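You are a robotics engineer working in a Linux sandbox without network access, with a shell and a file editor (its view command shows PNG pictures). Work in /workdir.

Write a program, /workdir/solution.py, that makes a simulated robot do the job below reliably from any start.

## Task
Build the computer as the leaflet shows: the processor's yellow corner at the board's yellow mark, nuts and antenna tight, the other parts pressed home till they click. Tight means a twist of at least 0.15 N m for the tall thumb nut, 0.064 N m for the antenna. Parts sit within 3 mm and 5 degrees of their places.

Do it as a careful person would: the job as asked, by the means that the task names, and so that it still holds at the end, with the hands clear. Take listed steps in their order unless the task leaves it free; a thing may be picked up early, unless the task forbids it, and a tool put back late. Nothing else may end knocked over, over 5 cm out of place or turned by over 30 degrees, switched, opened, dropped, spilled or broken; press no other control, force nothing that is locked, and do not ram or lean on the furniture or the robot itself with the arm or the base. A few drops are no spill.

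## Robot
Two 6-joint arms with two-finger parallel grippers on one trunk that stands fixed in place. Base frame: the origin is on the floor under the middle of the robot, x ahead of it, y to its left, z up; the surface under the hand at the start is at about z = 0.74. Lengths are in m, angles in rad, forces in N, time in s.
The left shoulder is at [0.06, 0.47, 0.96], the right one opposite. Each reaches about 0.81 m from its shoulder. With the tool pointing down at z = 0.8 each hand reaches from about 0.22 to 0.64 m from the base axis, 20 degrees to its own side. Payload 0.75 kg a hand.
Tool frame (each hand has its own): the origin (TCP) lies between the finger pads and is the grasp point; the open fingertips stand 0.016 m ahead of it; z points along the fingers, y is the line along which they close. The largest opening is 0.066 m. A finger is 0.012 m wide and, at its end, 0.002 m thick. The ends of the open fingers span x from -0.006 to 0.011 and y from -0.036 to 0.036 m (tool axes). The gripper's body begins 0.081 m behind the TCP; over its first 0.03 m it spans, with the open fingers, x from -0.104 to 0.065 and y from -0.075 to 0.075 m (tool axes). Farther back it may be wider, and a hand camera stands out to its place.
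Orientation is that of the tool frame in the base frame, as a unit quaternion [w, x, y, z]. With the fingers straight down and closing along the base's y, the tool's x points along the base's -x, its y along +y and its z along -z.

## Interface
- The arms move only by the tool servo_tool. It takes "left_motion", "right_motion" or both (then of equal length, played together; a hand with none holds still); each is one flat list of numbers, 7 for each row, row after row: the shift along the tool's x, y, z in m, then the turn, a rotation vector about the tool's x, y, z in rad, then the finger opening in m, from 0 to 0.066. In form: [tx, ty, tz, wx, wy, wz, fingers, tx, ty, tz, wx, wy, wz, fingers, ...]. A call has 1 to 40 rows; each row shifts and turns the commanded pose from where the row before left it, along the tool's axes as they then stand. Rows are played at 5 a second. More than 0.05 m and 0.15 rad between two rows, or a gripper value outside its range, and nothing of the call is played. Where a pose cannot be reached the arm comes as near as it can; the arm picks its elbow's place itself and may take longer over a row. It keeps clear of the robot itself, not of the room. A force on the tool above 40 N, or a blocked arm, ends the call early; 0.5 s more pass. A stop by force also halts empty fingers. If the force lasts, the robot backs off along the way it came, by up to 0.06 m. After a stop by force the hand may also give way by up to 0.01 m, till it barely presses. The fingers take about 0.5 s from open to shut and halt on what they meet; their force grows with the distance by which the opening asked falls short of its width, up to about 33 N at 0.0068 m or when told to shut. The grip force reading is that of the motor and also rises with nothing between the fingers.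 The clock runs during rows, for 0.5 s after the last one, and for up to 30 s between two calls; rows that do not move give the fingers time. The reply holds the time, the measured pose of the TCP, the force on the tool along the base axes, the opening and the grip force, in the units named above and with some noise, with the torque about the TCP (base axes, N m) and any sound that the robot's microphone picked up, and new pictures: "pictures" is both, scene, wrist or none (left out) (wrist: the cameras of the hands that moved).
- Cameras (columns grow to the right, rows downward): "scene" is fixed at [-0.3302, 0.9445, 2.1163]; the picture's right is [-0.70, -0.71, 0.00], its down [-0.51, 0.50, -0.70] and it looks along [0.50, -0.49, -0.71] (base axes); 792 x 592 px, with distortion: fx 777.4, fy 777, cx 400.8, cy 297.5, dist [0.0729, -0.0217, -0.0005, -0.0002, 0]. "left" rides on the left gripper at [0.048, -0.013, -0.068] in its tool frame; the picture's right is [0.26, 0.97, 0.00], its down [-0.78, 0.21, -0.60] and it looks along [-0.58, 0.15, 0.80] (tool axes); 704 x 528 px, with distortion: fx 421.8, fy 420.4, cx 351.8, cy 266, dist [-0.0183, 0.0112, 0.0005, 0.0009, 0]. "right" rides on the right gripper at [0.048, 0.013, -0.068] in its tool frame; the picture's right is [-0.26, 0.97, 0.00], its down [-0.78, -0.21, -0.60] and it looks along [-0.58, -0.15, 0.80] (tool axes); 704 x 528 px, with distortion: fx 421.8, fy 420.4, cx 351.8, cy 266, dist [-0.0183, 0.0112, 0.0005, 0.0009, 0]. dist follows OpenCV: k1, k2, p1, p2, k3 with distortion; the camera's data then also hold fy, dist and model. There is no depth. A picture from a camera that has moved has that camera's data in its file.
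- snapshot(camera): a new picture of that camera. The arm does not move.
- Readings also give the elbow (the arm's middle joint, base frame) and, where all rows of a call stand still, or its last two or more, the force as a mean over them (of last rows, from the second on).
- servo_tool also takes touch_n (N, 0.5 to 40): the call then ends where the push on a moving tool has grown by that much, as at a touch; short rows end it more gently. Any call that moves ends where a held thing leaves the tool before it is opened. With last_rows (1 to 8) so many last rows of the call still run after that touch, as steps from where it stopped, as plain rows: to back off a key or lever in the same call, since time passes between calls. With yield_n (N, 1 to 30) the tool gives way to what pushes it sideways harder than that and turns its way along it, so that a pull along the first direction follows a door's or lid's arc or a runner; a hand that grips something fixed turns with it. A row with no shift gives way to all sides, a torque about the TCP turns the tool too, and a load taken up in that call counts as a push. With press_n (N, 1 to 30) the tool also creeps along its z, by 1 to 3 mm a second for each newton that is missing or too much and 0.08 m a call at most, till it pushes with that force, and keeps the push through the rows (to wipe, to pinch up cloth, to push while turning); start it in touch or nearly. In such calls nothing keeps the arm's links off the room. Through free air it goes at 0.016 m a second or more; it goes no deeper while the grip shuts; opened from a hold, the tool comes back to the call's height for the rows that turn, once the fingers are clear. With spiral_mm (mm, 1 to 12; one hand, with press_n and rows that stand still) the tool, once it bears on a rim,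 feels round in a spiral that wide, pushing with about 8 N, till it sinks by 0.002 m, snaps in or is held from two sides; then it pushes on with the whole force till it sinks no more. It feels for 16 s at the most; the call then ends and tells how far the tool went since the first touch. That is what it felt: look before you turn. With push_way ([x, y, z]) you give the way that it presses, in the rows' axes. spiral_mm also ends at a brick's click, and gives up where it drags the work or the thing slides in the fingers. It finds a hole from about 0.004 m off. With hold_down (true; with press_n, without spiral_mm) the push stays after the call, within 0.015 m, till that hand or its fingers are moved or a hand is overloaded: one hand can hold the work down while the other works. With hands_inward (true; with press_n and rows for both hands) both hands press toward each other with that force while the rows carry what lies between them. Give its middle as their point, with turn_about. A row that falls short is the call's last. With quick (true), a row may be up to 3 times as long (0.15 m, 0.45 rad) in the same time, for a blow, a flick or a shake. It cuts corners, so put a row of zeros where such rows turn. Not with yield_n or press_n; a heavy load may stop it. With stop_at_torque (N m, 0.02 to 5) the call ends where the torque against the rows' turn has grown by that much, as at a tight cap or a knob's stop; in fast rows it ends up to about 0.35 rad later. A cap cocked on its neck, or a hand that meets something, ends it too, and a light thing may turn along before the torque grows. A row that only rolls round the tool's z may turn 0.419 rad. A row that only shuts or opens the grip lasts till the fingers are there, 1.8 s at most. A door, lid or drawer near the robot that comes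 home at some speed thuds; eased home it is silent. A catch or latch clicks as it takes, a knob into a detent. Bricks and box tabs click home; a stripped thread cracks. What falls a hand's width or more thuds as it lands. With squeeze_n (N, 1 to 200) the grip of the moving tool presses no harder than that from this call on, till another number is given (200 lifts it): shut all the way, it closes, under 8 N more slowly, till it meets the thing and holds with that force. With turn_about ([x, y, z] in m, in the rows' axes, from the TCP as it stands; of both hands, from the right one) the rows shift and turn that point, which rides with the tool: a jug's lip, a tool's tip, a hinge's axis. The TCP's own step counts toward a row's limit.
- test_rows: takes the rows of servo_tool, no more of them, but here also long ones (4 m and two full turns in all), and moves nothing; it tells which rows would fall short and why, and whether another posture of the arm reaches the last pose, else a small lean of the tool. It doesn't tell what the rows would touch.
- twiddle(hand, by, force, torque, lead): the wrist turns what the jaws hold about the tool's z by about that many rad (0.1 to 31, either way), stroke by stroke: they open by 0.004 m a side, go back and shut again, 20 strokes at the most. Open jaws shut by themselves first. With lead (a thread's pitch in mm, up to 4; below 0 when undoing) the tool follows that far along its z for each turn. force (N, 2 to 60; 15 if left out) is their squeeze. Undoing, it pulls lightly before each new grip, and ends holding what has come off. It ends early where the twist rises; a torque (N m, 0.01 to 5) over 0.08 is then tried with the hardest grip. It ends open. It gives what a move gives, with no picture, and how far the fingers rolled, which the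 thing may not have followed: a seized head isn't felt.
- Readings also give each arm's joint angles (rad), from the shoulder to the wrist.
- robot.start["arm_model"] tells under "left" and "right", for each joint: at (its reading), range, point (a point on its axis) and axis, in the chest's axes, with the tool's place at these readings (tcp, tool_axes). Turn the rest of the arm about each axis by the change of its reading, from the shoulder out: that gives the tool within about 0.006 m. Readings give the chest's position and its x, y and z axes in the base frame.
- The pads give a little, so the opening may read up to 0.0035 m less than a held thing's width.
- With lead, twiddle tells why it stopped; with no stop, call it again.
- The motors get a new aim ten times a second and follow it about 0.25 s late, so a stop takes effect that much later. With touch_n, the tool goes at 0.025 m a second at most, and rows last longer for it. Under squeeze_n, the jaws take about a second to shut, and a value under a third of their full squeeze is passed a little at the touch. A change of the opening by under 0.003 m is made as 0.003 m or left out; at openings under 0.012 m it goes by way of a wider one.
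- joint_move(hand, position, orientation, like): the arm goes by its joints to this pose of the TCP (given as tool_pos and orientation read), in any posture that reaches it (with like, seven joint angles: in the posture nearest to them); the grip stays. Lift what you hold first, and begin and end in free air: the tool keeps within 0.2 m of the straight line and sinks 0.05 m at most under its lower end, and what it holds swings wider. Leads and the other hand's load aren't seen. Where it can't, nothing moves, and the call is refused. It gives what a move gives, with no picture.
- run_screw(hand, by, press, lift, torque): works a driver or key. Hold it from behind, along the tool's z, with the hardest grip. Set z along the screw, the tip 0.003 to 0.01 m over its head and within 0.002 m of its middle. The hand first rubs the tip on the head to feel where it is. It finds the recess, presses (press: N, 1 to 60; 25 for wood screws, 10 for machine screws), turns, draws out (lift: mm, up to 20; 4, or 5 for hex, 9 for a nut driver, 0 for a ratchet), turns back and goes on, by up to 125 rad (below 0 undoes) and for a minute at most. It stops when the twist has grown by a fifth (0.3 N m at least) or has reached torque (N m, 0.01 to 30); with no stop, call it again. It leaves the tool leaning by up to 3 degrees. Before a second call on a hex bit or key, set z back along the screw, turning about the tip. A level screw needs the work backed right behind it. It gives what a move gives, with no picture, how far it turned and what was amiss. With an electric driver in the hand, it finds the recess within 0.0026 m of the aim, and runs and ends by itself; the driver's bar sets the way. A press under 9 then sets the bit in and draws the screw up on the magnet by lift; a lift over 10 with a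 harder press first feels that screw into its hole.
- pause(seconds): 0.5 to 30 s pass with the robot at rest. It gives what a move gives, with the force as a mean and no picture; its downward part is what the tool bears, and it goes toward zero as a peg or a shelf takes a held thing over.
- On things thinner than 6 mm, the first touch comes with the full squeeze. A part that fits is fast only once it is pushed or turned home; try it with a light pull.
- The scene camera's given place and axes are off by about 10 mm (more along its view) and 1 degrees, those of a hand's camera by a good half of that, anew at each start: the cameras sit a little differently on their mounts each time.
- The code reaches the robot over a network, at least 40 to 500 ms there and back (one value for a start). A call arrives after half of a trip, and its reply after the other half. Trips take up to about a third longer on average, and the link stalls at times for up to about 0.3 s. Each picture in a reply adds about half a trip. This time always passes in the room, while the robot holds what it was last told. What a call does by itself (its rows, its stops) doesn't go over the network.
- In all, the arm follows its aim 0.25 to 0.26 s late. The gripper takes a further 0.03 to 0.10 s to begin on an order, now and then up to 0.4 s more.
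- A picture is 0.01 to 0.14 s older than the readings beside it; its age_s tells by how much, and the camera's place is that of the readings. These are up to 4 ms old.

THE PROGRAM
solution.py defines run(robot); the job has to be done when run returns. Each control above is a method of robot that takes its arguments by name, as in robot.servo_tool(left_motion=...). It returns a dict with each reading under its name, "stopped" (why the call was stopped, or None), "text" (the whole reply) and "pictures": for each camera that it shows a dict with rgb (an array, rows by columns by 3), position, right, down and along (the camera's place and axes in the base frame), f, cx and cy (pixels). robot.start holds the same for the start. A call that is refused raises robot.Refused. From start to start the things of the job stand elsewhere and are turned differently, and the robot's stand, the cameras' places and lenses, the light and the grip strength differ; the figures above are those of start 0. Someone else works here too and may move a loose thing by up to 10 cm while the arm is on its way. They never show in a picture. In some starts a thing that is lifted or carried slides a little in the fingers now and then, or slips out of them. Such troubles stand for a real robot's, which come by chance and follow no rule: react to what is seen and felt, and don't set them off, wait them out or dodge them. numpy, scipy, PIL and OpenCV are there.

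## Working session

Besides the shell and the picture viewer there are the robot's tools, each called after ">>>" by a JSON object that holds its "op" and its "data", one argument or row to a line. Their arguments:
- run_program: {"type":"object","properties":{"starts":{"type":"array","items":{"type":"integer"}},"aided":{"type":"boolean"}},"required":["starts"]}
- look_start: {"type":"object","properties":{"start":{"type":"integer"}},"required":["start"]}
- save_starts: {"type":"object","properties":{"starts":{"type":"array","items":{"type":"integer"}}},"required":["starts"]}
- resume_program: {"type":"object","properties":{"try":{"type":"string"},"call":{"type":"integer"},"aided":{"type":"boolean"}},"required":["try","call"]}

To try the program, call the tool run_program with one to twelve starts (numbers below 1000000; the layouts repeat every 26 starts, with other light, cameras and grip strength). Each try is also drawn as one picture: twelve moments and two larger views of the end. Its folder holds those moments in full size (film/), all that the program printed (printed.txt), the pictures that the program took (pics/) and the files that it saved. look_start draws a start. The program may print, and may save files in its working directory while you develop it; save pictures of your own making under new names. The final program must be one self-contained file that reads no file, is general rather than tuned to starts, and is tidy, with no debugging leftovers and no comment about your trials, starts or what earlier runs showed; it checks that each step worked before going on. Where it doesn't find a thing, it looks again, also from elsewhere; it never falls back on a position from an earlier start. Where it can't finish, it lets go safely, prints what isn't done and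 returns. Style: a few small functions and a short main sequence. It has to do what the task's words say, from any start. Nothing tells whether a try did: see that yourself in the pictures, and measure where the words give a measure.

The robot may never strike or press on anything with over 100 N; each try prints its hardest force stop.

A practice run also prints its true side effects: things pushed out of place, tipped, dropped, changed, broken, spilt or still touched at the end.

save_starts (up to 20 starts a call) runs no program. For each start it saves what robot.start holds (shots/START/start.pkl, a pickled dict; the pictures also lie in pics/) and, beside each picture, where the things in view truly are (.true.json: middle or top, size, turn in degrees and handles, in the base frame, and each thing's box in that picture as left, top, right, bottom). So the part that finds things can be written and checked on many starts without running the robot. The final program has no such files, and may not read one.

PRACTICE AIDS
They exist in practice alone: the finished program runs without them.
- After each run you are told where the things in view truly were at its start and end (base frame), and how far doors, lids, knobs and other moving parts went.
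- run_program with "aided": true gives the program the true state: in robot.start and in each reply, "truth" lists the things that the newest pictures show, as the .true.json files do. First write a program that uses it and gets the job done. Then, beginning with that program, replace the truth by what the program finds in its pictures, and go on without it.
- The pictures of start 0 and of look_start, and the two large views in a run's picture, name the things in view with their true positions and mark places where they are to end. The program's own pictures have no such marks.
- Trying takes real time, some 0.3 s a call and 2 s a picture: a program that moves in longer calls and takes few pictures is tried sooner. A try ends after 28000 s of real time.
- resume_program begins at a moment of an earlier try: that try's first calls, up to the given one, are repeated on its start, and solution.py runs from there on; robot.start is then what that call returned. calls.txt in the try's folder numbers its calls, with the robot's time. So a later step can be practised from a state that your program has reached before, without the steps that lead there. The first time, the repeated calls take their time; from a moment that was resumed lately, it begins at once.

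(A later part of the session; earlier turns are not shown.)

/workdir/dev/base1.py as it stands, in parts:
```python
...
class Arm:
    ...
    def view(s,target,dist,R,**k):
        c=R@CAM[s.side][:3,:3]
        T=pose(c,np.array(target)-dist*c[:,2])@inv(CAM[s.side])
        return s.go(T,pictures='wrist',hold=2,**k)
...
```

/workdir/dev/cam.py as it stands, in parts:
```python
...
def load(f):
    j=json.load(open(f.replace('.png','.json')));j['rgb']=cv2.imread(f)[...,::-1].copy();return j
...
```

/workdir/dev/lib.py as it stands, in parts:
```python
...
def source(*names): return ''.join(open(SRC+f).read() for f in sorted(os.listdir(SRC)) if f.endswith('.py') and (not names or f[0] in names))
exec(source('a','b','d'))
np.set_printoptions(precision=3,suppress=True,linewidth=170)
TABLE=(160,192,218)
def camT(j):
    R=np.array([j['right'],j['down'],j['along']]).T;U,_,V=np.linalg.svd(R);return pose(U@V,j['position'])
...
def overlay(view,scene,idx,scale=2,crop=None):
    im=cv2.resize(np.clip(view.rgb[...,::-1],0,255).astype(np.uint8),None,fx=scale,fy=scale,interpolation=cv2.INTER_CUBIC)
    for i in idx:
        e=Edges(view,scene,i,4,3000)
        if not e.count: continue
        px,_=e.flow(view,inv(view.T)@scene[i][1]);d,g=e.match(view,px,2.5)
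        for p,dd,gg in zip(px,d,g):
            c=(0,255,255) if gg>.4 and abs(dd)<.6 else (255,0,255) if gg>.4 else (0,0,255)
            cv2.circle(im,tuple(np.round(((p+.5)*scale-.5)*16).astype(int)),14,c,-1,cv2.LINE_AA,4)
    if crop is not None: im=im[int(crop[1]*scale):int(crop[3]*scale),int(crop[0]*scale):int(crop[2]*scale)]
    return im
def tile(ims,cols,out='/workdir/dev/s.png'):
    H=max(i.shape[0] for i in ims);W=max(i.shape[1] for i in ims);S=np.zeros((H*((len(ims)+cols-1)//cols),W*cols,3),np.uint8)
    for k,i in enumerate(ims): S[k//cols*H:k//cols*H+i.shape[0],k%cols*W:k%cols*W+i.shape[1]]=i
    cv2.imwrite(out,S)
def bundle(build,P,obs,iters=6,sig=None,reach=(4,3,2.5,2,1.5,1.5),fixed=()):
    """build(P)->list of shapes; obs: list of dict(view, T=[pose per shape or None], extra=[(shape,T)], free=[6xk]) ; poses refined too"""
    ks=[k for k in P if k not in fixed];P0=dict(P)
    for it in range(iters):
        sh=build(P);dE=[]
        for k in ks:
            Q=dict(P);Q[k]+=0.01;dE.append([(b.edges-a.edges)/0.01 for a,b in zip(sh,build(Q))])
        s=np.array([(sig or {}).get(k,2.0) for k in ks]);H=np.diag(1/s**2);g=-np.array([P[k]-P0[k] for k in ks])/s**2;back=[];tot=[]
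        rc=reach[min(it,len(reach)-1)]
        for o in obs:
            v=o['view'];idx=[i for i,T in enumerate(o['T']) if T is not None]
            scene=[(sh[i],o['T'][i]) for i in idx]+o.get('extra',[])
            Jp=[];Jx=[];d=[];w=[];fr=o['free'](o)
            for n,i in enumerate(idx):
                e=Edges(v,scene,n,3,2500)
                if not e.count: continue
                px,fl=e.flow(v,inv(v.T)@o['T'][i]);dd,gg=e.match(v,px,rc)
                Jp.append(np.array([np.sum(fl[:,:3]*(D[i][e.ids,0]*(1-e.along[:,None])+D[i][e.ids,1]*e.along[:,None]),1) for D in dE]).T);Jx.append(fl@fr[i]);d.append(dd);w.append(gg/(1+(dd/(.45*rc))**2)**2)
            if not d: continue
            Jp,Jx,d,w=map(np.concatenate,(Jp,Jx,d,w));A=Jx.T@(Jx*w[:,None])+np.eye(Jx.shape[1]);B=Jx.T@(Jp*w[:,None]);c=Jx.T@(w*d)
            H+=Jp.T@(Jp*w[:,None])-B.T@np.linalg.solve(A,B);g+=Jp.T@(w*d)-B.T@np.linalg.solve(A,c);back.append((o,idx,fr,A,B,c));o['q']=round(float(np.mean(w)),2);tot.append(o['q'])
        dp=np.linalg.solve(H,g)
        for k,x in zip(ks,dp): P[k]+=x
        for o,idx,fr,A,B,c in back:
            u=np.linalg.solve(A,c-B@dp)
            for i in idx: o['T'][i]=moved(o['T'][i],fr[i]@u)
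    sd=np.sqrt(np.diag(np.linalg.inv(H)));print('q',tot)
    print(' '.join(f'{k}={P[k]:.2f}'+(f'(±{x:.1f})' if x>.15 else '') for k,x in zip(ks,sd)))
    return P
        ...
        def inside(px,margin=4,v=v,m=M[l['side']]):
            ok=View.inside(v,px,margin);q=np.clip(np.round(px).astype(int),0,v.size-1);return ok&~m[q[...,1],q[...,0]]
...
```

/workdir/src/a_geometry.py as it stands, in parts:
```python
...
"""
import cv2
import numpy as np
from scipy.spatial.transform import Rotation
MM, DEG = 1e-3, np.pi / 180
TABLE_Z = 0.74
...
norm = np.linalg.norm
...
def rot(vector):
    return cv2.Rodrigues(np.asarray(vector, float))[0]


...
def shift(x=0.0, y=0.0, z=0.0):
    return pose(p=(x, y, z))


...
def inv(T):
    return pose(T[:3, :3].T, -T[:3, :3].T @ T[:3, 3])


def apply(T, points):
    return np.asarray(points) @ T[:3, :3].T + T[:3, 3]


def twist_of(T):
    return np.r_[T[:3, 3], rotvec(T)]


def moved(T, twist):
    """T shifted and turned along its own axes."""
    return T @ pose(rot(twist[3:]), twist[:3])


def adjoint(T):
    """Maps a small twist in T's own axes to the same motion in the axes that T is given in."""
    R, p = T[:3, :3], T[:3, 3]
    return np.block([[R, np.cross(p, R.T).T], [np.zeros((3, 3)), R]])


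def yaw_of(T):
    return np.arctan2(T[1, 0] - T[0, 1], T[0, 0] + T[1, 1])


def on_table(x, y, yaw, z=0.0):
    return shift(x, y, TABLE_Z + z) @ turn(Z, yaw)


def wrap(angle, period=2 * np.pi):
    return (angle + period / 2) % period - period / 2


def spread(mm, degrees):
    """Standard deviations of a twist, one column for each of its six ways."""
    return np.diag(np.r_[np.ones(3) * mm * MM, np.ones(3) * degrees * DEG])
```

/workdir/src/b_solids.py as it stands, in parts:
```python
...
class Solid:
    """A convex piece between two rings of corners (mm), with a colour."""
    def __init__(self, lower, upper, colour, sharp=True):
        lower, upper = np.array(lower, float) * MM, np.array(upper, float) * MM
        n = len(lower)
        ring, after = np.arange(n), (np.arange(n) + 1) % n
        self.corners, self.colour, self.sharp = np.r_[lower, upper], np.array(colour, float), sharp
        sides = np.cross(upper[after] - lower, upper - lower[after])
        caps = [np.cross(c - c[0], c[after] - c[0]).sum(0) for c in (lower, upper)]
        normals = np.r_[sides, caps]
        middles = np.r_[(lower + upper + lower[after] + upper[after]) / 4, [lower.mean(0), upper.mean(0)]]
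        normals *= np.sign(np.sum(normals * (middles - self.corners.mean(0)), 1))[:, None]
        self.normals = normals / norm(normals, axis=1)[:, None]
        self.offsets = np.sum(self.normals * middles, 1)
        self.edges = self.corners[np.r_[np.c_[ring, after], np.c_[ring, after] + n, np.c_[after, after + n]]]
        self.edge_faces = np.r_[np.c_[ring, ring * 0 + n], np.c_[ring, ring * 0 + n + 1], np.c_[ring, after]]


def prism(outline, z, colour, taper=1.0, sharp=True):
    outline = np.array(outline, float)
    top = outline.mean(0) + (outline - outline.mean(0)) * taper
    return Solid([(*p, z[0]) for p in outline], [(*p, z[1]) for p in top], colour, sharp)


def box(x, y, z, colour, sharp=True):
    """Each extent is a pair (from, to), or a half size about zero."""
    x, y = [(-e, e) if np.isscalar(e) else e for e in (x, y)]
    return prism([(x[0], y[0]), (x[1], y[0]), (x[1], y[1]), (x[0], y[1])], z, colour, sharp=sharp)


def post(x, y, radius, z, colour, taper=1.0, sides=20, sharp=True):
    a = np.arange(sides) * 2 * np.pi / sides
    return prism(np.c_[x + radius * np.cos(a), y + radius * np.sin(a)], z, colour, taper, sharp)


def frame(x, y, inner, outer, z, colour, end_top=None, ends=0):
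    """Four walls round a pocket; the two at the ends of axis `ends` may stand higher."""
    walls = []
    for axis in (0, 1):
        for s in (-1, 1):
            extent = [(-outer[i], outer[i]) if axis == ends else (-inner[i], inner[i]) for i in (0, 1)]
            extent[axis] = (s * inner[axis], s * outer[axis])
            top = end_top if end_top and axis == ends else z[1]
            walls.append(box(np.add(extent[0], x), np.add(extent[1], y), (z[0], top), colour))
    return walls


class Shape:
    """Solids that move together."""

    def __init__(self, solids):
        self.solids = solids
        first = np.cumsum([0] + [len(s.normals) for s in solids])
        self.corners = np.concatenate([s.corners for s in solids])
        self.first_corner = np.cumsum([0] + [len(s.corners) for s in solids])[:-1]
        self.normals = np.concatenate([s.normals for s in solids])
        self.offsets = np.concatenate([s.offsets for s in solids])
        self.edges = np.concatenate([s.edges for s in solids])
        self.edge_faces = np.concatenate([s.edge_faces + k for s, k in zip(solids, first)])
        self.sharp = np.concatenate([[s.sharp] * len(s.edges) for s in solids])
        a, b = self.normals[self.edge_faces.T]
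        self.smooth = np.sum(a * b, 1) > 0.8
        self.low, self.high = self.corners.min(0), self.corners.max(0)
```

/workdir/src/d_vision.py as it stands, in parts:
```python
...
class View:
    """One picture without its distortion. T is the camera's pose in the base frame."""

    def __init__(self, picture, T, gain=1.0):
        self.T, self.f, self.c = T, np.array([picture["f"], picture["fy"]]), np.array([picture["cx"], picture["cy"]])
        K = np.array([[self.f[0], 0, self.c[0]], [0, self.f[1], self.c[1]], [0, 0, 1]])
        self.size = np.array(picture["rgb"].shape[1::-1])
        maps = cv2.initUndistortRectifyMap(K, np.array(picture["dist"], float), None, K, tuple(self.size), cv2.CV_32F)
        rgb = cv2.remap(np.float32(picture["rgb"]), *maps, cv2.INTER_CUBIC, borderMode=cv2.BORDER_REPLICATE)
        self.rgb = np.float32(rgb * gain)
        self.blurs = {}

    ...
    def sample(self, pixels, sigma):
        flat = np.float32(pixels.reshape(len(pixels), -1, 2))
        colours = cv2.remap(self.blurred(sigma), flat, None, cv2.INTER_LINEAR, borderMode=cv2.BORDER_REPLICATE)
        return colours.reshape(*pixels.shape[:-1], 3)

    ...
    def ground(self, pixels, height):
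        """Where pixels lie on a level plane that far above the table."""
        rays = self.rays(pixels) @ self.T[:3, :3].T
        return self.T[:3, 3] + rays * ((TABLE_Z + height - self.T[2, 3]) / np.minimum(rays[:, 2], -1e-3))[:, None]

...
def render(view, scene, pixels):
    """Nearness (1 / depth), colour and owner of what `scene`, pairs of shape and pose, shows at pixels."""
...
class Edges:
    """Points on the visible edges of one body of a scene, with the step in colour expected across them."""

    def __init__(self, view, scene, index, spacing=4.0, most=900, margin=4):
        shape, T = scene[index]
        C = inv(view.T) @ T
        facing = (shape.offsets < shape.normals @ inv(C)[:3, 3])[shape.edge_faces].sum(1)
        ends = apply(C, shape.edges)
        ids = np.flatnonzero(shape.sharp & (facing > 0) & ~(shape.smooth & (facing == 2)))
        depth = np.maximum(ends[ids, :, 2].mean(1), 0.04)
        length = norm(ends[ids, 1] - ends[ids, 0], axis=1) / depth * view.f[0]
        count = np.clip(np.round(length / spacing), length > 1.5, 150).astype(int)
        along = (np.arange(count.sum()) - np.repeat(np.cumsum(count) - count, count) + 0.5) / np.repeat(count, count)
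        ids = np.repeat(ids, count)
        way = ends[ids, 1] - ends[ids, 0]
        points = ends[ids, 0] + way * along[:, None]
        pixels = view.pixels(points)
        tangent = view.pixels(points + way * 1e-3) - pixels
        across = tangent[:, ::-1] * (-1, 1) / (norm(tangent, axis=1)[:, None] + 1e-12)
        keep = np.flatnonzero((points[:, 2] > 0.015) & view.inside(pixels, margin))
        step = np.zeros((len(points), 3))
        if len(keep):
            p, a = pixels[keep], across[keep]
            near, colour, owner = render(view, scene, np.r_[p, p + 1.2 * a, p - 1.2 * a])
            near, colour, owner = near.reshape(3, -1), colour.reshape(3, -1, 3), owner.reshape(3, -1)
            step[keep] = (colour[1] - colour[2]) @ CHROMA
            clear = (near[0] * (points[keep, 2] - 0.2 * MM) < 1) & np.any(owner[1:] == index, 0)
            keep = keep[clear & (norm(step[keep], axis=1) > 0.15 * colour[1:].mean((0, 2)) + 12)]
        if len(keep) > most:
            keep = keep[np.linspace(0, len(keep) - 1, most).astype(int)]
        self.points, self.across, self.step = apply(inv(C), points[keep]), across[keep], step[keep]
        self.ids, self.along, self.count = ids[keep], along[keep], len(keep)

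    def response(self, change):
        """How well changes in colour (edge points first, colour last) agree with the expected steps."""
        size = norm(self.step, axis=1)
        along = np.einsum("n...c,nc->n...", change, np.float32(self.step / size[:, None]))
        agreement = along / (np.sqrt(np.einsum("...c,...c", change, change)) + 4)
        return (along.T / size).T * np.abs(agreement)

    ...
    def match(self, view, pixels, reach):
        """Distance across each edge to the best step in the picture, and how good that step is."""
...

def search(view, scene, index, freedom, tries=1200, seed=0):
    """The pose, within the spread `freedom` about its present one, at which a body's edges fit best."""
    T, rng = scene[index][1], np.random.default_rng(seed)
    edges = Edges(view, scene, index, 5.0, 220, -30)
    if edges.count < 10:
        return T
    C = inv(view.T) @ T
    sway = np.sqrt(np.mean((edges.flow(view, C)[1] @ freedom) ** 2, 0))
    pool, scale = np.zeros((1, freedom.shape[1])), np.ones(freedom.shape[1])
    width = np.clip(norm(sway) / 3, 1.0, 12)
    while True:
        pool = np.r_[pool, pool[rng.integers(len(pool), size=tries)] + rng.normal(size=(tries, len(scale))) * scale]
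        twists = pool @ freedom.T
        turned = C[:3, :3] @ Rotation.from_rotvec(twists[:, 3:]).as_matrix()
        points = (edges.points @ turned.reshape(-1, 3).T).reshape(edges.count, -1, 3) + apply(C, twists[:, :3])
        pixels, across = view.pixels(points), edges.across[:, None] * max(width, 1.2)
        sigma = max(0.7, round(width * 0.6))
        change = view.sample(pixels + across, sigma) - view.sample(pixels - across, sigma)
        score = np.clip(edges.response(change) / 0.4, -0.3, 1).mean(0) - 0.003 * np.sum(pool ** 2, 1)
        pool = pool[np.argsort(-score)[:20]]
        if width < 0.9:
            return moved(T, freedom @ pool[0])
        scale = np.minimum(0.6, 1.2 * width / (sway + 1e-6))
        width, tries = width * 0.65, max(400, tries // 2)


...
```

View /workdir/dev/s.png

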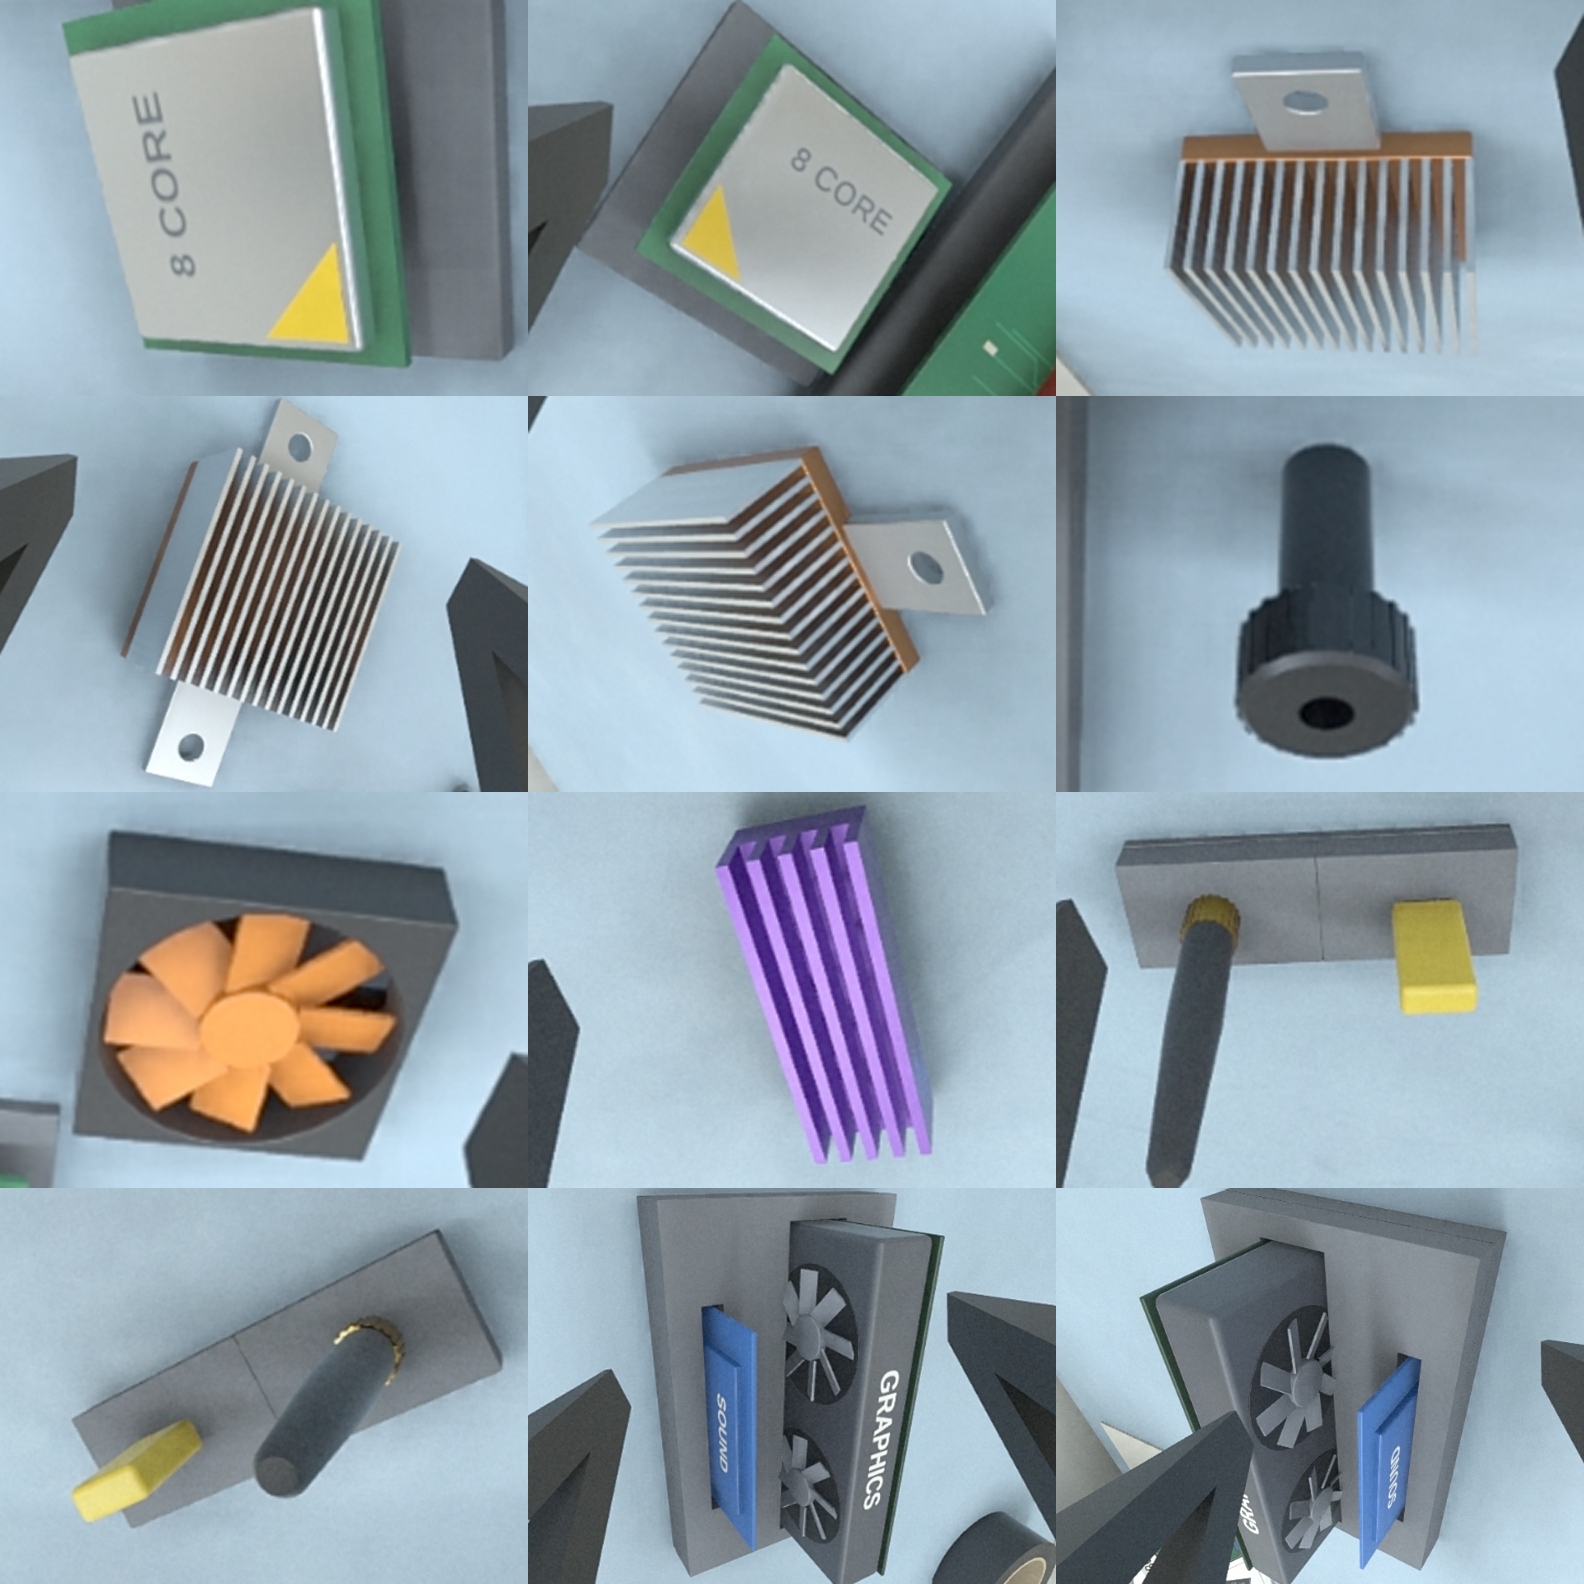

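```bash
cd /workdir; python3 - <<'E'
s=open('src/b_solids.py').read()
s=s.replace('''        self.edge_faces = np.r_[np.c_[ring, ring * 0 + n], np.c_[ring, ring * 0 + n + 1], np.c_[ring, after]]
''','''        self.edge_faces = np.r_[np.c_[ring, ring * 0 + n], np.c_[ring, ring * 0 + n + 1], np.c_[ring, after]]

    def placed(self, T):
        twin = copy.copy(self)
        twin.corners, twin.edges, twin.normals = apply(T, self.corners), apply(T, self.edges), self.normals @ T[:3, :3].T
        twin.offsets = self.offsets + twin.normals @ T[:3, 3]
        return twin
''')
a=s.index('def frame(');b=s.index('class Shape')
s=s[:a]+'''def frame(x, y, inner, outer, z, colour, floor=None):
    """Four walls round a pocket, whose bottom may have a colour of its own."""
    (a, b), (c, d) = inner, outer
    pieces = [((-c, -a), (-d, d)), ((a, c), (-d, d)), ((-a, a), (-d, -b)), ((-a, a), (b, d))]
    walls = [box(np.add(u, x), np.add(v, y), z, colour) for u, v in pieces]
    return walls + ([box((x - a, x + a), (y - b, y + b), (z[0], z[1] - 2.5), floor, False)] if floor else [])


def pierced(x, radius, half, z, colour, sides=16):
    """A plate with a round hole in its middle."""
    a = np.arange(sides + 1) * 2 * np.pi / sides
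    rays = np.c_[np.cos(a), np.sin(a)]
    inner, outer = rays * radius + (x, 0), rays / np.abs(rays).max(1)[:, None] * half + (x, 0)
    return [prism([inner[k], outer[k], outer[k + 1], inner[k + 1]], z, colour) for k in range(sides)]


'''+s[b:]
s=s.replace('''        first = np.cumsum([0] + [len(s.normals) for s in solids])
''','''        self.first_face = first = np.cumsum([0] + [len(s.normals) for s in solids])[:-1]
''')
s+='''
    def distance(self, points):
        """How far points lie outside the shape, at least."""
        beyond = points @ self.normals.T - self.offsets
        return np.maximum.reduceat(beyond, self.first_face, 1).min(1)
'''
open('src/b_solids.py','w').write(s)
s=open('src/a_geometry.py').read().replace('import cv2\n','import copy\n\nimport cv2\n');open('src/a_geometry.py','w').write(s)
E
cat > src/c_parts.py <<'E'


# ---------------------------------------------------------------- the kit (mm; x away from the robot, y left)

TABLE, GREEN, GOLD, CREAM = (160, 192, 218), (45, 112, 72), (195, 172, 70), (235, 238, 225)
RED, WHITE, GREY, BLUE = (185, 55, 52), (232, 238, 240), (185, 196, 206), (55, 105, 195)
YELLOW, TRAY, CAGE, STEEL = (225, 195, 60), (92, 97, 107), (155, 165, 173), (195, 198, 200)
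BLACK, BRASS, COPPER, ORANGE = (45, 49, 54), (150, 120, 35), (165, 100, 55), (235, 135, 60)
TEAL, PURPLE, SHROUD, DARK = (40, 145, 150), (120, 65, 185), (84, 87, 98), (22, 24, 26)
PCB, STUD = 13.8, 46.0


def tint(colour, factor):
    return tuple(np.multiply(colour, factor))


def slot(x, y, inner, outer, colour):
    return frame(x, y, inner, outer, (PCB, PCB + 6.8), colour, tint(colour, 0.5))


def board():
    solids = [box((-169.5, 79.3), (-181.2, 124.6), (0, 4.4), TRAY), box((-162.6, 72.6), (-118.2, 120.1), (PCB - 1.6, PCB), GREEN),
              *frame(0, 0, (21, 21), (25, 25), (PCB, 19.4), CREAM), box(21, 21, (PCB, 16.5), tint(CREAM, 0.85)),
              box(18, 18, (16.5, 16.6), GOLD), prism([(-18.7, 35.2), (-35.2, 35.2), (-35.2, 18.7)], (PCB, PCB + 0.1), YELLOW),
              *slot(-90, 20, (2.6, 45.2), (4.5, 48.3), GREY), *slot(-150, 35, (2.6, 17.7), (4.5, 20.9), BLUE),
              *frame(-122, -96, (31.6, 11.7), (34.9, 13.9), (PCB, 16.4), BLACK),
              *frame(-80, -155, (2.9, 6.55), (7.9, 11.9), (4.4, 16.3), STEEL, DARK),
              post(-140, -155, 5.8, (4.4, 14.3), BRASS, sides=6), post(-140, -155, 2.85, (14.3, 21.4), BRASS)]
    for s in (-1, 1):
        solids += slot(-2, 58 * s, (66.1, 2.4), (69.3, 4.55), WHITE) + slot(-2, 81 * s, (66.1, 2.4), (69.3, 4.55), RED)
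        solids += [post(STUD * s, 0, 4.9, (PCB, 21.8), tint(GREEN, 0.8)), post(STUD * s, 0, 4.9, (21.8, 21.9), STEEL),
                   post(STUD * s, 0, 3, (21.9, 35.8), STEEL)]
        solids += frame(20, -151.4 + 15.5 * s, (35.6, 4.65), (41.9, 11.9), (4.4, 26.4), CAGE, DARK)
    return solids + [box((-21.9, 61.9), (-155, -147.8), (4.4, 26.4), CAGE)]


def processor():
    lid, base, near, far = F(16.5), F(2.4), F(15.5), F(5)
    return [box(20, 20, (0, base), tint(GREEN, 1.15)), box(lid, lid, (base, 6), STEEL),
            prism([(-near, near), (-far, near), (-near, far)], (6, 6.05), YELLOW)]


def pedestal():
    half, foot = F(25), F(4)
    return [box(half, half, (0, foot), TRAY), box(9, 9, (foot, 16), TRAY, False)]


def cooler():
    base, low, high, wide, hole, fin = F(5), F(2), F(5), F(11), F(3.7), F(0.6)
    solids = [box(28, 28, (0, base), COPPER), box(26.5, 26.5, (base, 26), tint(COPPER, 0.45), False)]
    solids += [box(28, (y - fin, y + fin), (base, 28), tint(STEEL, 1.08)) for y in np.linspace(fin - 28, 28 - fin, 14)]
    for s in (-1, 1):
        solids += pierced(STUD * s, hole, (10, wide), (low, high), STEEL) + [box((28 * s, 36 * s), wide, (low, high), STEEL)]
    return solids


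def nut():
    shaft, head, neck, hole = F(6), F(10.3), F(28), F(3.1)
    return [post(0, 0, shaft, (0, neck), BLACK), post(0, 0, head, (neck, 40), BLACK), post(0, 0, hole, (40, 40.05), DARK)]


def fan():
    return pierced(0, F(26.5), (28, 28), (0, 16), BLACK) + [post(0, 0, 24.5, (3, 13), ORANGE, sharp=False)]


def memory(colour):
    low, thick, near, far, under, over = F(6), F(3.1), F(4.5), F(54), F(15), F(29)
    labels = [box((near * s, far * s), thick + 0.3, (under, over), BLACK) for s in (-1, 1)]
    return [box(64.5, 0.8, (0, low), GOLD), box(66.5, thick, (low, 36), colour)] + labels


def drive():
    return [box(35, 4, (0, 100), TEAL)]


def flash():
    plug = F(12)
    return [box(2.25, 6, (0, plug), STEEL), box(F(4.5), F(9.5), (plug, 52), YELLOW)]


def antenna():
    collar, knee, rod = F(10), F(55), F(6.5)
    return [post(0, 0, F(7.3), (0, collar), BRASS), post(0, 0, rod, (collar, knee), BLACK),
            post(0, 0, rod, (knee, 93), BLACK, F(0.6))]


def heat_sink():
    base, fin = F(4), F(1.1)
    fins = [box(31, (y - fin, y + fin), (base, 16), PURPLE) for y in np.linspace(fin - 11, 11 - fin, 5)]
    return fins + [box(31, 11, (0, base), PURPLE), box(30, 10, (base, 14), tint(PURPLE, 0.4), False)]


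def graphics_card():
    low, front, end, under, over = F(7), F(-23), F(78), F(9), F(74)
    return [box(0.8, 44, (0, low), GOLD), box(1.0, 80, (low, 75), tint(GREEN, 0.5)), box((front, -1), end, (under, over), SHROUD)]


def sound_card():
    low, thick, end, under, over = F(7), F(3.8), F(36), F(18), F(48)
    return [box(0.8, 17, (0, low), GOLD), box(F(1.2), 50, (low, 56), BLUE), box(thick, end, (under, over), BLUE)]


def rack(x, y, height):
    return [box(x, y, (0, height), TRAY)]


def memory_rack():
    return rack(F(76), F(76), F(16))


def drive_rack():
    return rack(F(45), F(46), F(26))


def holder():
    return rack(F(17), F(55), F(15))


def card_rack():
    return rack((F(-45), F(45)), F(90), F(22))


def hand(gap):
    """Fingers, rail, cameras and wrist in the tool frame."""
    def strut(tip, knee, y, z):
        rings = ((tip, (0, 1.8), 17.6), (knee, y, z))
        return [[(x[0], y[0], z), (x[0], y[1], z), (x[1], y[1], z), (x[1], y[0], z)] for x, y, z in rings]

    pieces = [(*strut((8.5, 2), (19.55, 9.95), (4.9, 27), -39), True), (*strut((-1.3, 3), (-25, -9.3), (6.4, 23.5), -48), True)]
    for knuckle in ([(19, -36.5), (25, -45), (27.5, -51), (27, -57), (21, -60), (10, -42)],
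                    [(-22, -40), (-30, -51), (-30, -57), (-21, -60), (-8, -46)], [(-21, -58), (21, -58), (21, -82), (-21, -82)]):
        pieces.append(([(x, 5, z) for x, z in knuckle], [(x, 25, z) for x, z in knuckle], False))
    fingers = [Solid(*(np.array([a, b]) + (0, gap / MM / 2, 0)) * (1, s, 1), DARK, sharp) for a, b, sharp in pieces for s in (-1, 1)]
    body = [((-30, 24), 75, (-115, -81)), ((-104, -30), 25, (-160, -96)), ((-35, 35), 35, (-215, -115)), ((24, 62), 25, (-100, -86))]
    return fingers + [box(*extents, DARK, False) for extents in body]
E
cat > src/e_belief.py <<'E'


# ---------------------------------------------------------------- what is known, and how well

def planar(mm, degrees):
    return spread(np.array([mm, mm, 0]), np.array([0, 0, degrees]))


class Body:
    """Something rigid whose pose `local` in the frame of its parent is estimated."""

    def __init__(self, world, name, solids=None):
        self.world, self.name, self.shape = world, name, solids and Shape(solids)
        self.parent = self.local = None
        self.slots = slice(len(world.cov), len(world.cov) + 6)
        world.cov = np.pad(world.cov, (0, 6))
        world.bodies.append(self)

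    def put(self, parent, local, doubt):
        self.parent, self.local = parent, local
        self.world.cov[self.slots], self.world.cov[:, self.slots] = 0, 0
        self.loosen(doubt)

    def loosen(self, doubt):
        self.world.cov[self.slots, self.slots] += doubt @ doubt.T

    def correct(self, change):
        self.local = moved(self.local, change)

    def known(self):
        return self.local is not None and (self.parent is None or self.parent.known())

    def pose(self):
        return self.parent.pose() @ self.local if self.parent else self.local

    def jacobian(self):
        """Its twist, in its own axes, for a change of the whole estimate."""
        J = adjoint(inv(self.local)) @ self.parent.jacobian() if self.parent else np.zeros((6, len(self.world.cov)))
        J[:, self.slots] += np.eye(6)
        return J

    def family(self):
        """The body and what stands in it or is held by it."""
        return [self] + [b for b in self.world.bodies if b.parent is self and b.shape and b.known()]

    def whole(self):
        return Shape(self.shape.solids + [s.placed(b.local) for b in self.family()[1:] for s in b.shape.solids])


class World:
    """A Kalman filter over the poses of all things, the arms' joint errors and the cameras' mounts."""

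    def __init__(self):
        self.bodies, self.cov = [], np.zeros((0, 0))

    def scene(self, without=()):
        return [(b.shape, b.pose()) for b in self.bodies if b.shape and b.known() and b not in without]

    def fit(self, view, body, alone=False, least=0.35):
        """Learns from where a body's edges lie in a picture; gives the share of them that fit, or 0."""
        view.T, T = view.camera.pose(), body.pose()
        members = [body] if alone else body.family()
        scene = [(body.shape if alone else body.whole(), T)] + self.scene(members)
        J = body.jacobian() - adjoint(inv(T) @ view.T) @ view.camera.jacobian()
        blur = spread(0.1, 0.04)
        freedom = np.linalg.cholesky(J @ self.cov @ J.T + blur @ blur.T)
        scene[0] = (scene[0][0], search(view, scene, freedom))
        share, count, u, left = refine(view, scene, freedom, T)
        DEBUG(view, scene, body, share, count, u)
        if share < least or count < 20 or norm(u) > 7:
            return 0.0
        gain = np.linalg.solve(freedom, J @ self.cov).T
        self.cov = self.cov - gain @ (np.eye(6) - left) @ gain.T
        for b in self.bodies:
            if b.local is not None:
                b.correct(gain[b.slots] @ u)
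        return share
E
python3 - <<'E'
s=open('/workdir/src/d_vision.py').read()
a=s.index('def search(')
s=s[:a]+'''def search(view, scene, freedom, tries=1200):
    """The pose, within the spread `freedom` about its present one, at which the first body's edges fit best."""
    T, rng = scene[0][1], np.random.default_rng(0)
    edges = Edges(view, scene, 5.0, 220, -30)
    if edges.count < 10:
        return T
    C = inv(view.T) @ T
    sways, ways = np.linalg.svd(edges.flow(view, C)[1] @ freedom / np.sqrt(edges.count), full_matrices=False)[1:]
    if norm(sways) < 1.2:
        return T
    freedom, pool, scale, width = freedom @ ways.T, np.zeros((1, 6)), np.ones(6), np.clip(norm(sways) / 3, 1.0, 12)
    while True:
        pool = np.r_[pool, pool[rng.integers(len(pool), size=tries)] + rng.normal(size=(tries, 6)) * scale * (sways > 0.5)]
        twists = pool @ freedom.T
        turned = C[:3, :3] @ Rotation.from_rotvec(twists[:, 3:]).as_matrix()
        points = (edges.points @ turned.reshape(-1, 3).T).reshape(edges.count, -1, 3) + apply(C, twists[:, :3])
        pixels, across = view.pixels(points), edges.across[:, None] * max(width, 1.2)
        sigma = max(0.7, round(width * 0.6))
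        change = view.sample(pixels + across, sigma) - view.sample(pixels - across, sigma)
        score = np.clip(edges.response(change) / 0.4, -0.3, 1).mean(0) - 0.003 * np.sum(pool ** 2, 1)
        pool = pool[np.argsort(-score)[:20]]
        if width < 0.9:
            return moved(T, freedom @ pool[0])
        scale = np.minimum(0.6, 1.2 * width / (sways + 1e-6))
        width, tries = width * 0.65, max(400, tries // 2)


def refine(view, scene, freedom, prior):
    """Fits the first body of the scene, which may leave `prior` by the twist freedom @ u with u ~ N(0, 1).

    Gives the share of its edge points that fit, their number, u and the covariance of u.
    """
    u = np.linalg.solve(freedom, twist_of(inv(prior) @ scene[0][1]))
    for step, reach in enumerate((4, 2.5, 1.5, 1.5)):
        edges = Edges(view, scene) if step % 2 == 0 else edges
        if not edges.count:
            return 0.0, 0, u, np.eye(6)
        pixels, flow = edges.flow(view, inv(view.T) @ scene[0][1])
        (distance, good), J, du = edges.match(view, pixels, reach), flow @ freedom, 0 * u
        for _ in range(6):
            weight = 0.5 * good / (1 + ((distance - J @ du) / (0.45 * reach)) ** 2) ** 2
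            normal = J.T @ (J * weight[:, None]) + np.eye(6)
            du = np.linalg.solve(normal, J.T @ (weight * distance) - u)
        u = u + du
        scene[0] = (scene[0][0], moved(prior, freedom @ u))
    return np.mean(good * (np.abs(distance) < 1.2)), edges.count, u, np.linalg.inv(normal)


def hues(rgb):
    """Colours in units in which about 1 is a clear difference, whatever the shade."""
    total = rgb.sum(-1) + 60
    return np.stack([np.log(total) / 0.4, (rgb[..., 0] - rgb[..., 1]) / total / 0.05, (rgb[..., 1] - rgb[..., 2]) / total / 0.05], -1)


def likeness(seen, expected):
    size = 1 + 0.2 * norm(expected[..., 1:], axis=-1)
    return np.exp(-0.5 * np.sum((seen - expected) ** 2, -1) / size ** 2)


def stencil(view, shape, T):
    """Points (in its own axes) that show a shape and the table round it, their hues and their weights."""
    corners = view.pixels(apply(inv(view.T) @ T, shape.corners))
    low, high = corners.min(0), corners.max(0)
    grid = np.stack(np.meshgrid(*np.linspace(low - 0.2 * (high - low), high + 0.2 * (high - low), 22).T), -1).reshape(-1, 2)
    near, colour, owner = render(view, [(shape, T)], grid)
    on = owner == 0
    points = np.where(on[:, None], apply(view.T, view.rays(grid) / np.maximum(near, 1e-3)[:, None]), view.ground(grid, 0))
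    round_it = cv2.dilate(np.uint8(on).reshape(22, 22), np.ones((5, 5))).ravel() > on
    kind = np.unique(np.round(hues(colour) / 2), axis=0, return_inverse=True)[1].ravel()
    weight = on / np.sqrt(np.bincount(kind)[kind])
    weight = 0.7 * weight / max(weight.sum(), 1e-9) + 0.3 * round_it / max(round_it.sum(), 1)
    keep = np.flatnonzero(weight)[::2]
    return apply(inv(T), points[keep]), hues(colour[keep]), weight[keep] / weight[keep].sum()


def spot(view, shape, yaws, scene, count=3):
    """The likeliest poses of a shape on the table by the colours of a picture, where `scene` hides nothing."""
    step = np.clip(np.min((shape.high - shape.low)[:2]) / 7, 4 * MM, 16 * MM)
    places = np.stack(np.meshgrid(np.arange(0.2, 0.9, step), np.arange(-0.7, 0.7, step), TABLE_Z), -1).reshape(-1, 3)
    pixels = view.pixels(apply(inv(view.T), places + (shape.high + shape.low) * Z / 2))
    places, pixels = places[view.inside(pixels)], pixels[view.inside(pixels)]
    colours = hues(cv2.GaussianBlur(view.rgb, (0, 0), 1.0))
    busy = cv2.dilate(np.uint8(likeness(colours, hues(np.array(TABLE))) < 0.6), np.ones((7, 7)))
    places = places[busy[tuple(np.int32(pixels).T[::-1])] > 0]
    grid = np.stack(np.meshgrid(*[np.arange(0, n, 4.0) for n in view.size]), -1)
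    free = render(view, scene, grid.reshape(-1, 2))[2].reshape(grid.shape[:2]) < 0
    colours[..., 0] += 99 * (cv2.resize(np.uint8(free), tuple(view.size), interpolation=cv2.INTER_NEAREST) == 0)
    cells, found = np.unique(np.round(places / 0.25), axis=0, return_inverse=True)[1].ravel(), []
    for here in (places[cells == k] for k in np.unique(cells)):
        for yaw in yaws:
            points, expected, weight = stencil(view, shape, on_table(*here.mean(0)[:2], yaw))
            pixels = view.pixels(apply(inv(view.T), points @ rot(Z * yaw).T) + (here @ view.T[:3, :3])[:, None])
            seen = cv2.remap(colours, np.float32(pixels), None, cv2.INTER_NEAREST, borderValue=99)
            score = (likeness(seen, np.float32(expected)) + 0.35 * (seen[..., 0] > 90)) @ weight
            found += [(score[k], *here[k, :2], yaw) for k in np.argsort(-score)[:30]]
    best = []
    for score, x, y, yaw in sorted(found, reverse=True):
        if len(best) < count and all(norm((x, y) - T[:2, 3]) > 4 * step or abs(wrap(yaw - yaw_of(T))) > 1 for _, T in best):
            best.append((score, on_table(x, y, yaw)))
    return best
'''
s=s.replace('def __init__(self, view, scene, index, spacing=4.0, most=900, margin=4):\n        shape, T = scene[index]','def __init__(self, view, scene, spacing=4.0, most=900, margin=4):\n        shape, T = scene[0]').replace('owner[1:] == index','owner[1:] == 0').replace('edges of one body of a scene','edges of the first body of a scene')
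s=s.replace('''    def __init__(self, picture, T, gain=1.0):
        self.T, self.f, self.c = T, np.array([picture["f"], picture["fy"]]), np.array([picture["cx"], picture["cy"]])''','''    def __init__(self, picture, T, gain=1.0, camera=None):
        self.T, self.camera = T, camera
        self.f, self.c = np.array([picture["f"], picture["fy"]]), np.array([picture["cx"], picture["cy"]])''')
open('/workdir/src/d_vision.py','w').write(s)
s=open('/workdir/dev/lib.py').read()
s=s.replace("exec(source('a','b','d'))","def F(x): return x\ndef DEBUG(*a): pass\nexec(source('a','b','c','d','e'))").replace("TABLE=(160,192,218)\n","")
s=s.replace("e=Edges(view,scene,i,4,3000)","e=Edges(view,[scene[i]]+scene[:i]+scene[i+1:],4,3000)").replace("e=Edges(v,scene,n,3,2500)","e=Edges(v,[scene[n]]+scene[:n]+scene[n+1:],3,2500)")
open('/workdir/dev/lib.py','w').write(s)
E
cd dev; cat > t.py <<'E'
from lib import *
import json
def things(s): return json.load(open(f'/workdir/shots/{s}/pics/000_scene.true.json'))['things']
def full(base,*kids): return Shape(base+[s.placed(shift(*np.array(p)*MM)) for k,p in kids for s in k])
S={'board':Shape(board()),'processor':full(pedestal(),(processor(),(0,0,16))),'cooler':Shape(cooler()),'cooler fan':Shape(fan()),'tall thumb nut':Shape(nut()),'purple heat sink':Shape(heat_sink()),
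'memory':full(memory_rack(),*[(memory(c),(0,y,5)) for c,y in((RED,-57),(WHITE,-19),(RED,19),(WHITE,57))]),'drive':full(drive_rack(),(drive(),(0,24,4)),(drive(),(0,-24,4))),
'holder':full(holder(),(flash(),(0,30,4)),(antenna(),(0,-30,15))),'cards':full(card_rack(),(graphics_card(),(34,0,5)),(sound_card(),(-25,0,5)))}
if __name__=='__main__':
  ims=[]
  for s in (0,3,7,12):
    r=pickle.load(open(f'../shots/{s}/start.pkl','rb'));p=r['pictures']['scene'];v=View(p,camT(p))
    g=np.stack(np.meshgrid(np.linspace(.25,.8,30),np.linspace(-.6,.6,50),.74),-1).reshape(-1,3);px=v.pixels(apply(inv(v.T),g));px=np.int32(px[v.inside(px)]);c=np.median(v.rgb[px[:,1],px[:,0]],0);print(s,c)
    v=View(p,camT(p),np.array(TABLE)/c);sc=[]
    for n,sh in S.items():
        t=time.time();b=spot(v,sh,np.arange(-45,46,15)*DEG if 'nut' not in n else [0],[],3)
        print(' ',n,round(time.time()-t,1),[(round(a,2),*T[:2,3].round(3).tolist(),round(yaw_of(T)/DEG)) for a,T in b],[(t['centre'][:2],t['yaw']+90) for t in things(s) if t['name']==n])
        sc+=[(sh,T) for a,T in b[:1+('nut' in n)]]
    ims.append(overlay(v,sc,range(len(sc)),1))
  tile(ims,2)
E
python3 t.py 2>&1 | sed 's/np.float64//g'
```

```text
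0 [147.87  176.007 197.201]
  board 0.6 [((0.52), 0.664, 0.084, -15), ((0.44), 0.36, -0.204, -30), ((0.44), 0.504, 0.468, 15)] []
  processor 0.7 [((0.67), 0.714, 0.271, 15), ((0.64), 0.714, 0.271, -45), ((0.61), 0.579, 0.379, -45)] [([0.683, 0.276], 15.0)]
  cooler 0.8 [((0.57), 0.888, 0.06, 30), ((0.56), 0.888, 0.236, 45), ((0.55), 0.784, 0.38, 45)] [([0.758, 0.378], 12.0)]
  cooler fan 0.6 [((0.7), 0.664, 0.348, 0), ((0.54), 0.736, -0.532, 0), ((0.51), 0.576, -0.404, -30)] [([0.634, 0.353], -4.0)]
  tall thumb nut 0.3 [((0.73), 0.348, 0.072, 0), ((0.73), 0.572, -0.36, 0), ((0.71), 0.436, 0.164, 0)] [([0.635, 0.505], -34.0), ([0.45, 0.477], 11.0)]
  purple heat sink 1.6 [((0.6), 0.572, -0.288, -30), ((0.52), 0.556, -0.28, -30), ((0.51), 0.584, -0.3, -30)] [([0.535, -0.275], -38.0)]
  memory 0.4 [((0.7), 0.488, 0.34, 0), ((0.55), 0.504, 0.404, 0), ((0.54), 0.824, 0.388, -45)] []
  drive 0.3 [((0.69), 0.599, -0.186, 0), ((0.57), 0.791, 0.367, -30), ((0.52), 0.779, -0.224, -30)] []
  holder 1.2 [((0.74), 0.37, -0.2, 15), ((0.65), 0.36, -0.18, 15), ((0.58), 0.21, 0.529, -15)] []
  cards 0.4 [((0.67), 0.727, -0.301, -15), ((0.63), 0.727, -0.25, 15), ((0.62), 0.213, 0.521, 45)] []
3 [142.378 164.867 181.663]
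  board 0.6 [((0.67), 0.552, 0.052, 0), ((0.48), 0.568, -0.012, -30), ((0.48), 0.616, 0.036, -15)] []
  processor 0.6 [((0.69), 0.529, 0.229, -15), ((0.62), 0.529, 0.229, 45), ((0.62), 0.764, 0.136, 30)] [([0.555, 0.218], -18.0)]
  cooler 0.8 [((0.59), 0.896, 0.108, 45), ((0.57), 0.864, 0.124, 45), ((0.57), 0.856, -0.34, 15)] [([0.77, 0.279], 34.0)]
  cooler fan 0.6 [((0.73), 0.68, 0.444, -15), ((0.61), 0.68, 0.444, 45), ((0.52), 0.584, -0.628, 0)] [([0.704, 0.435], -6.0)]
  tall thumb nut 0.3 [((0.71), 0.448, -0.432, 0), ((0.71), 0.564, 0.312, 0), ((0.68), 0.516, 0.304, 0)] [([0.589, 0.304], -9.0), ([0.542, 0.294], 11.0)]
  purple heat sink 1.4 [((0.36), 0.456, -0.364, 0), ((0.35), 0.476, -0.364, 0), ((0.35), 0.472, -0.384, -45)] [([0.511, -0.366], 10.0)]
  memory 0.4 [((0.69), 0.392, 0.276, 15), ((0.58), 0.744, 0.26, -30), ((0.56), 0.76, 0.324, -30)] []
  drive 0.3 [((0.82), 0.47, -0.237, 0), ((0.57), 0.637, -0.34, -45), ((0.56), 0.753, 0.29, -45)] []
  holder 1.0 [((0.73), 0.297, -0.161, 30), ((0.65), 0.292, -0.141, 30), ((0.57), 0.453, -0.496, -45)] []
  cards 0.3 [((0.7), 0.611, -0.276, 15), ((0.66), 0.611, -0.224, -15), ((0.61), 0.624, -0.327, 15)] []
7 [153.877 164.958 166.206]
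  board 0.5 [((0.63), 0.568, 0.1, 0), ((0.45), 0.824, 0.308, 30), ((0.44), 0.632, 0.1, 0)] []
  processor 0.6 [((0.64), 0.671, 0.293, 0), ((0.61), 0.629, -0.071, -15), ((0.58), 0.557, 0.364, -30)] [([0.682, 0.282], 18.0)]
  cooler 0.8 [((0.66), 0.24, -0.636, 0), ((0.64), 0.824, 0.1, 30), ((0.63), 0.272, -0.668, -15)] [([0.711, 0.37], -8.0)]
  cooler fan 0.6 [((0.75), 0.72, 0.5, 30), ((0.68), 0.72, 0.5, -45), ((0.53), 0.632, -0.54, 45)] [([0.728, 0.488], 25.0)]
  tall thumb nut 0.3 [((0.71), 0.432, 0.488, 0), ((0.7), 0.636, -0.496, 0), ((0.7), 0.492, 0.424, 0)] [([0.496, 0.416], 0.0), ([0.436, 0.479], 9.0)]
  purple heat sink 1.6 [((0.32), 0.444, 0.476, -15), ((0.32), 0.428, 0.48, -15), ((0.31), 0.764, -0.424, -30)] [([0.479, -0.323], -7.0)]
  memory 0.3 [((0.63), 0.504, 0.308, 0), ((0.56), 0.504, 0.388, 0), ((0.53), 0.68, -0.22, -45)] []
  drive 0.3 [((0.85), 0.496, -0.173, 0), ((0.56), 0.496, -0.121, -15), ((0.55), 0.701, 0.38, -45)] []
  holder 1.1 [((0.57), 0.399, -0.234, -30), ((0.56), 0.7, 0.378, -15), ((0.54), 0.423, -0.209, 45)] []
  cards 0.3 [((0.7), 0.65, -0.25, 30), ((0.63), 0.624, -0.199, 15), ((0.58), 0.689, -0.289, 15)] []
12 [123.56  153.622 175.216]
  board 0.5 [((0.59), 0.584, 0.068, 0), ((0.47), 0.616, 0.004, -45), ((0.45), 0.536, 0.116, 30)] []
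  processor 0.5 [((0.66), 0.593, 0.236, -30), ((0.61), 0.771, 0.343, -45), ((0.61), 0.771, 0.343, 45)] [([0.588, 0.275], -14.0)]
  cooler 0.7 [((0.68), 0.888, 0.3, -30), ((0.66), 0.88, 0.268, -30), ((0.65), 0.896, 0.188, -30)] [([0.762, 0.348], 35.0)]
  cooler fan 0.5 [((0.65), 0.688, 0.444, -30), ((0.6), 0.688, 0.444, 45), ((0.55), 0.4, 0.484, 45)] [([0.687, 0.505], -29.0)]
  tall thumb nut 0.3 [((0.72), 0.228, 0.172, 0), ((0.71), 0.412, 0.444, 0), ((0.71), 0.232, 0.264, 0)] [([0.643, 0.406], 30.0), ([0.557, 0.491], -2.0)]
  purple heat sink 1.3 [((0.73), 0.524, -0.304, 15), ((0.59), 0.508, -0.308, 15), ((0.57), 0.54, -0.3, 15)] [([0.509, -0.292], 15.0)]
  memory 0.3 [((0.61), 0.44, 0.276, 30), ((0.58), 0.68, -0.236, 30), ((0.55), 0.696, -0.252, -45)] []
  drive 0.3 [((0.74), 0.521, -0.211, 15), ((0.67), 0.521, -0.211, -45), ((0.53), 0.534, -0.263, 15)] []
  holder 1.1 [((0.71), 0.404, -0.234, -15), ((0.58), 0.705, -0.292, -30), ((0.58), 0.419, -0.219, 15)] []
  cards 0.3 [((0.76), 0.663, -0.263, -15), ((0.66), 0.676, -0.211, -30), ((0.61), 0.714, -0.25, -30)] []
```

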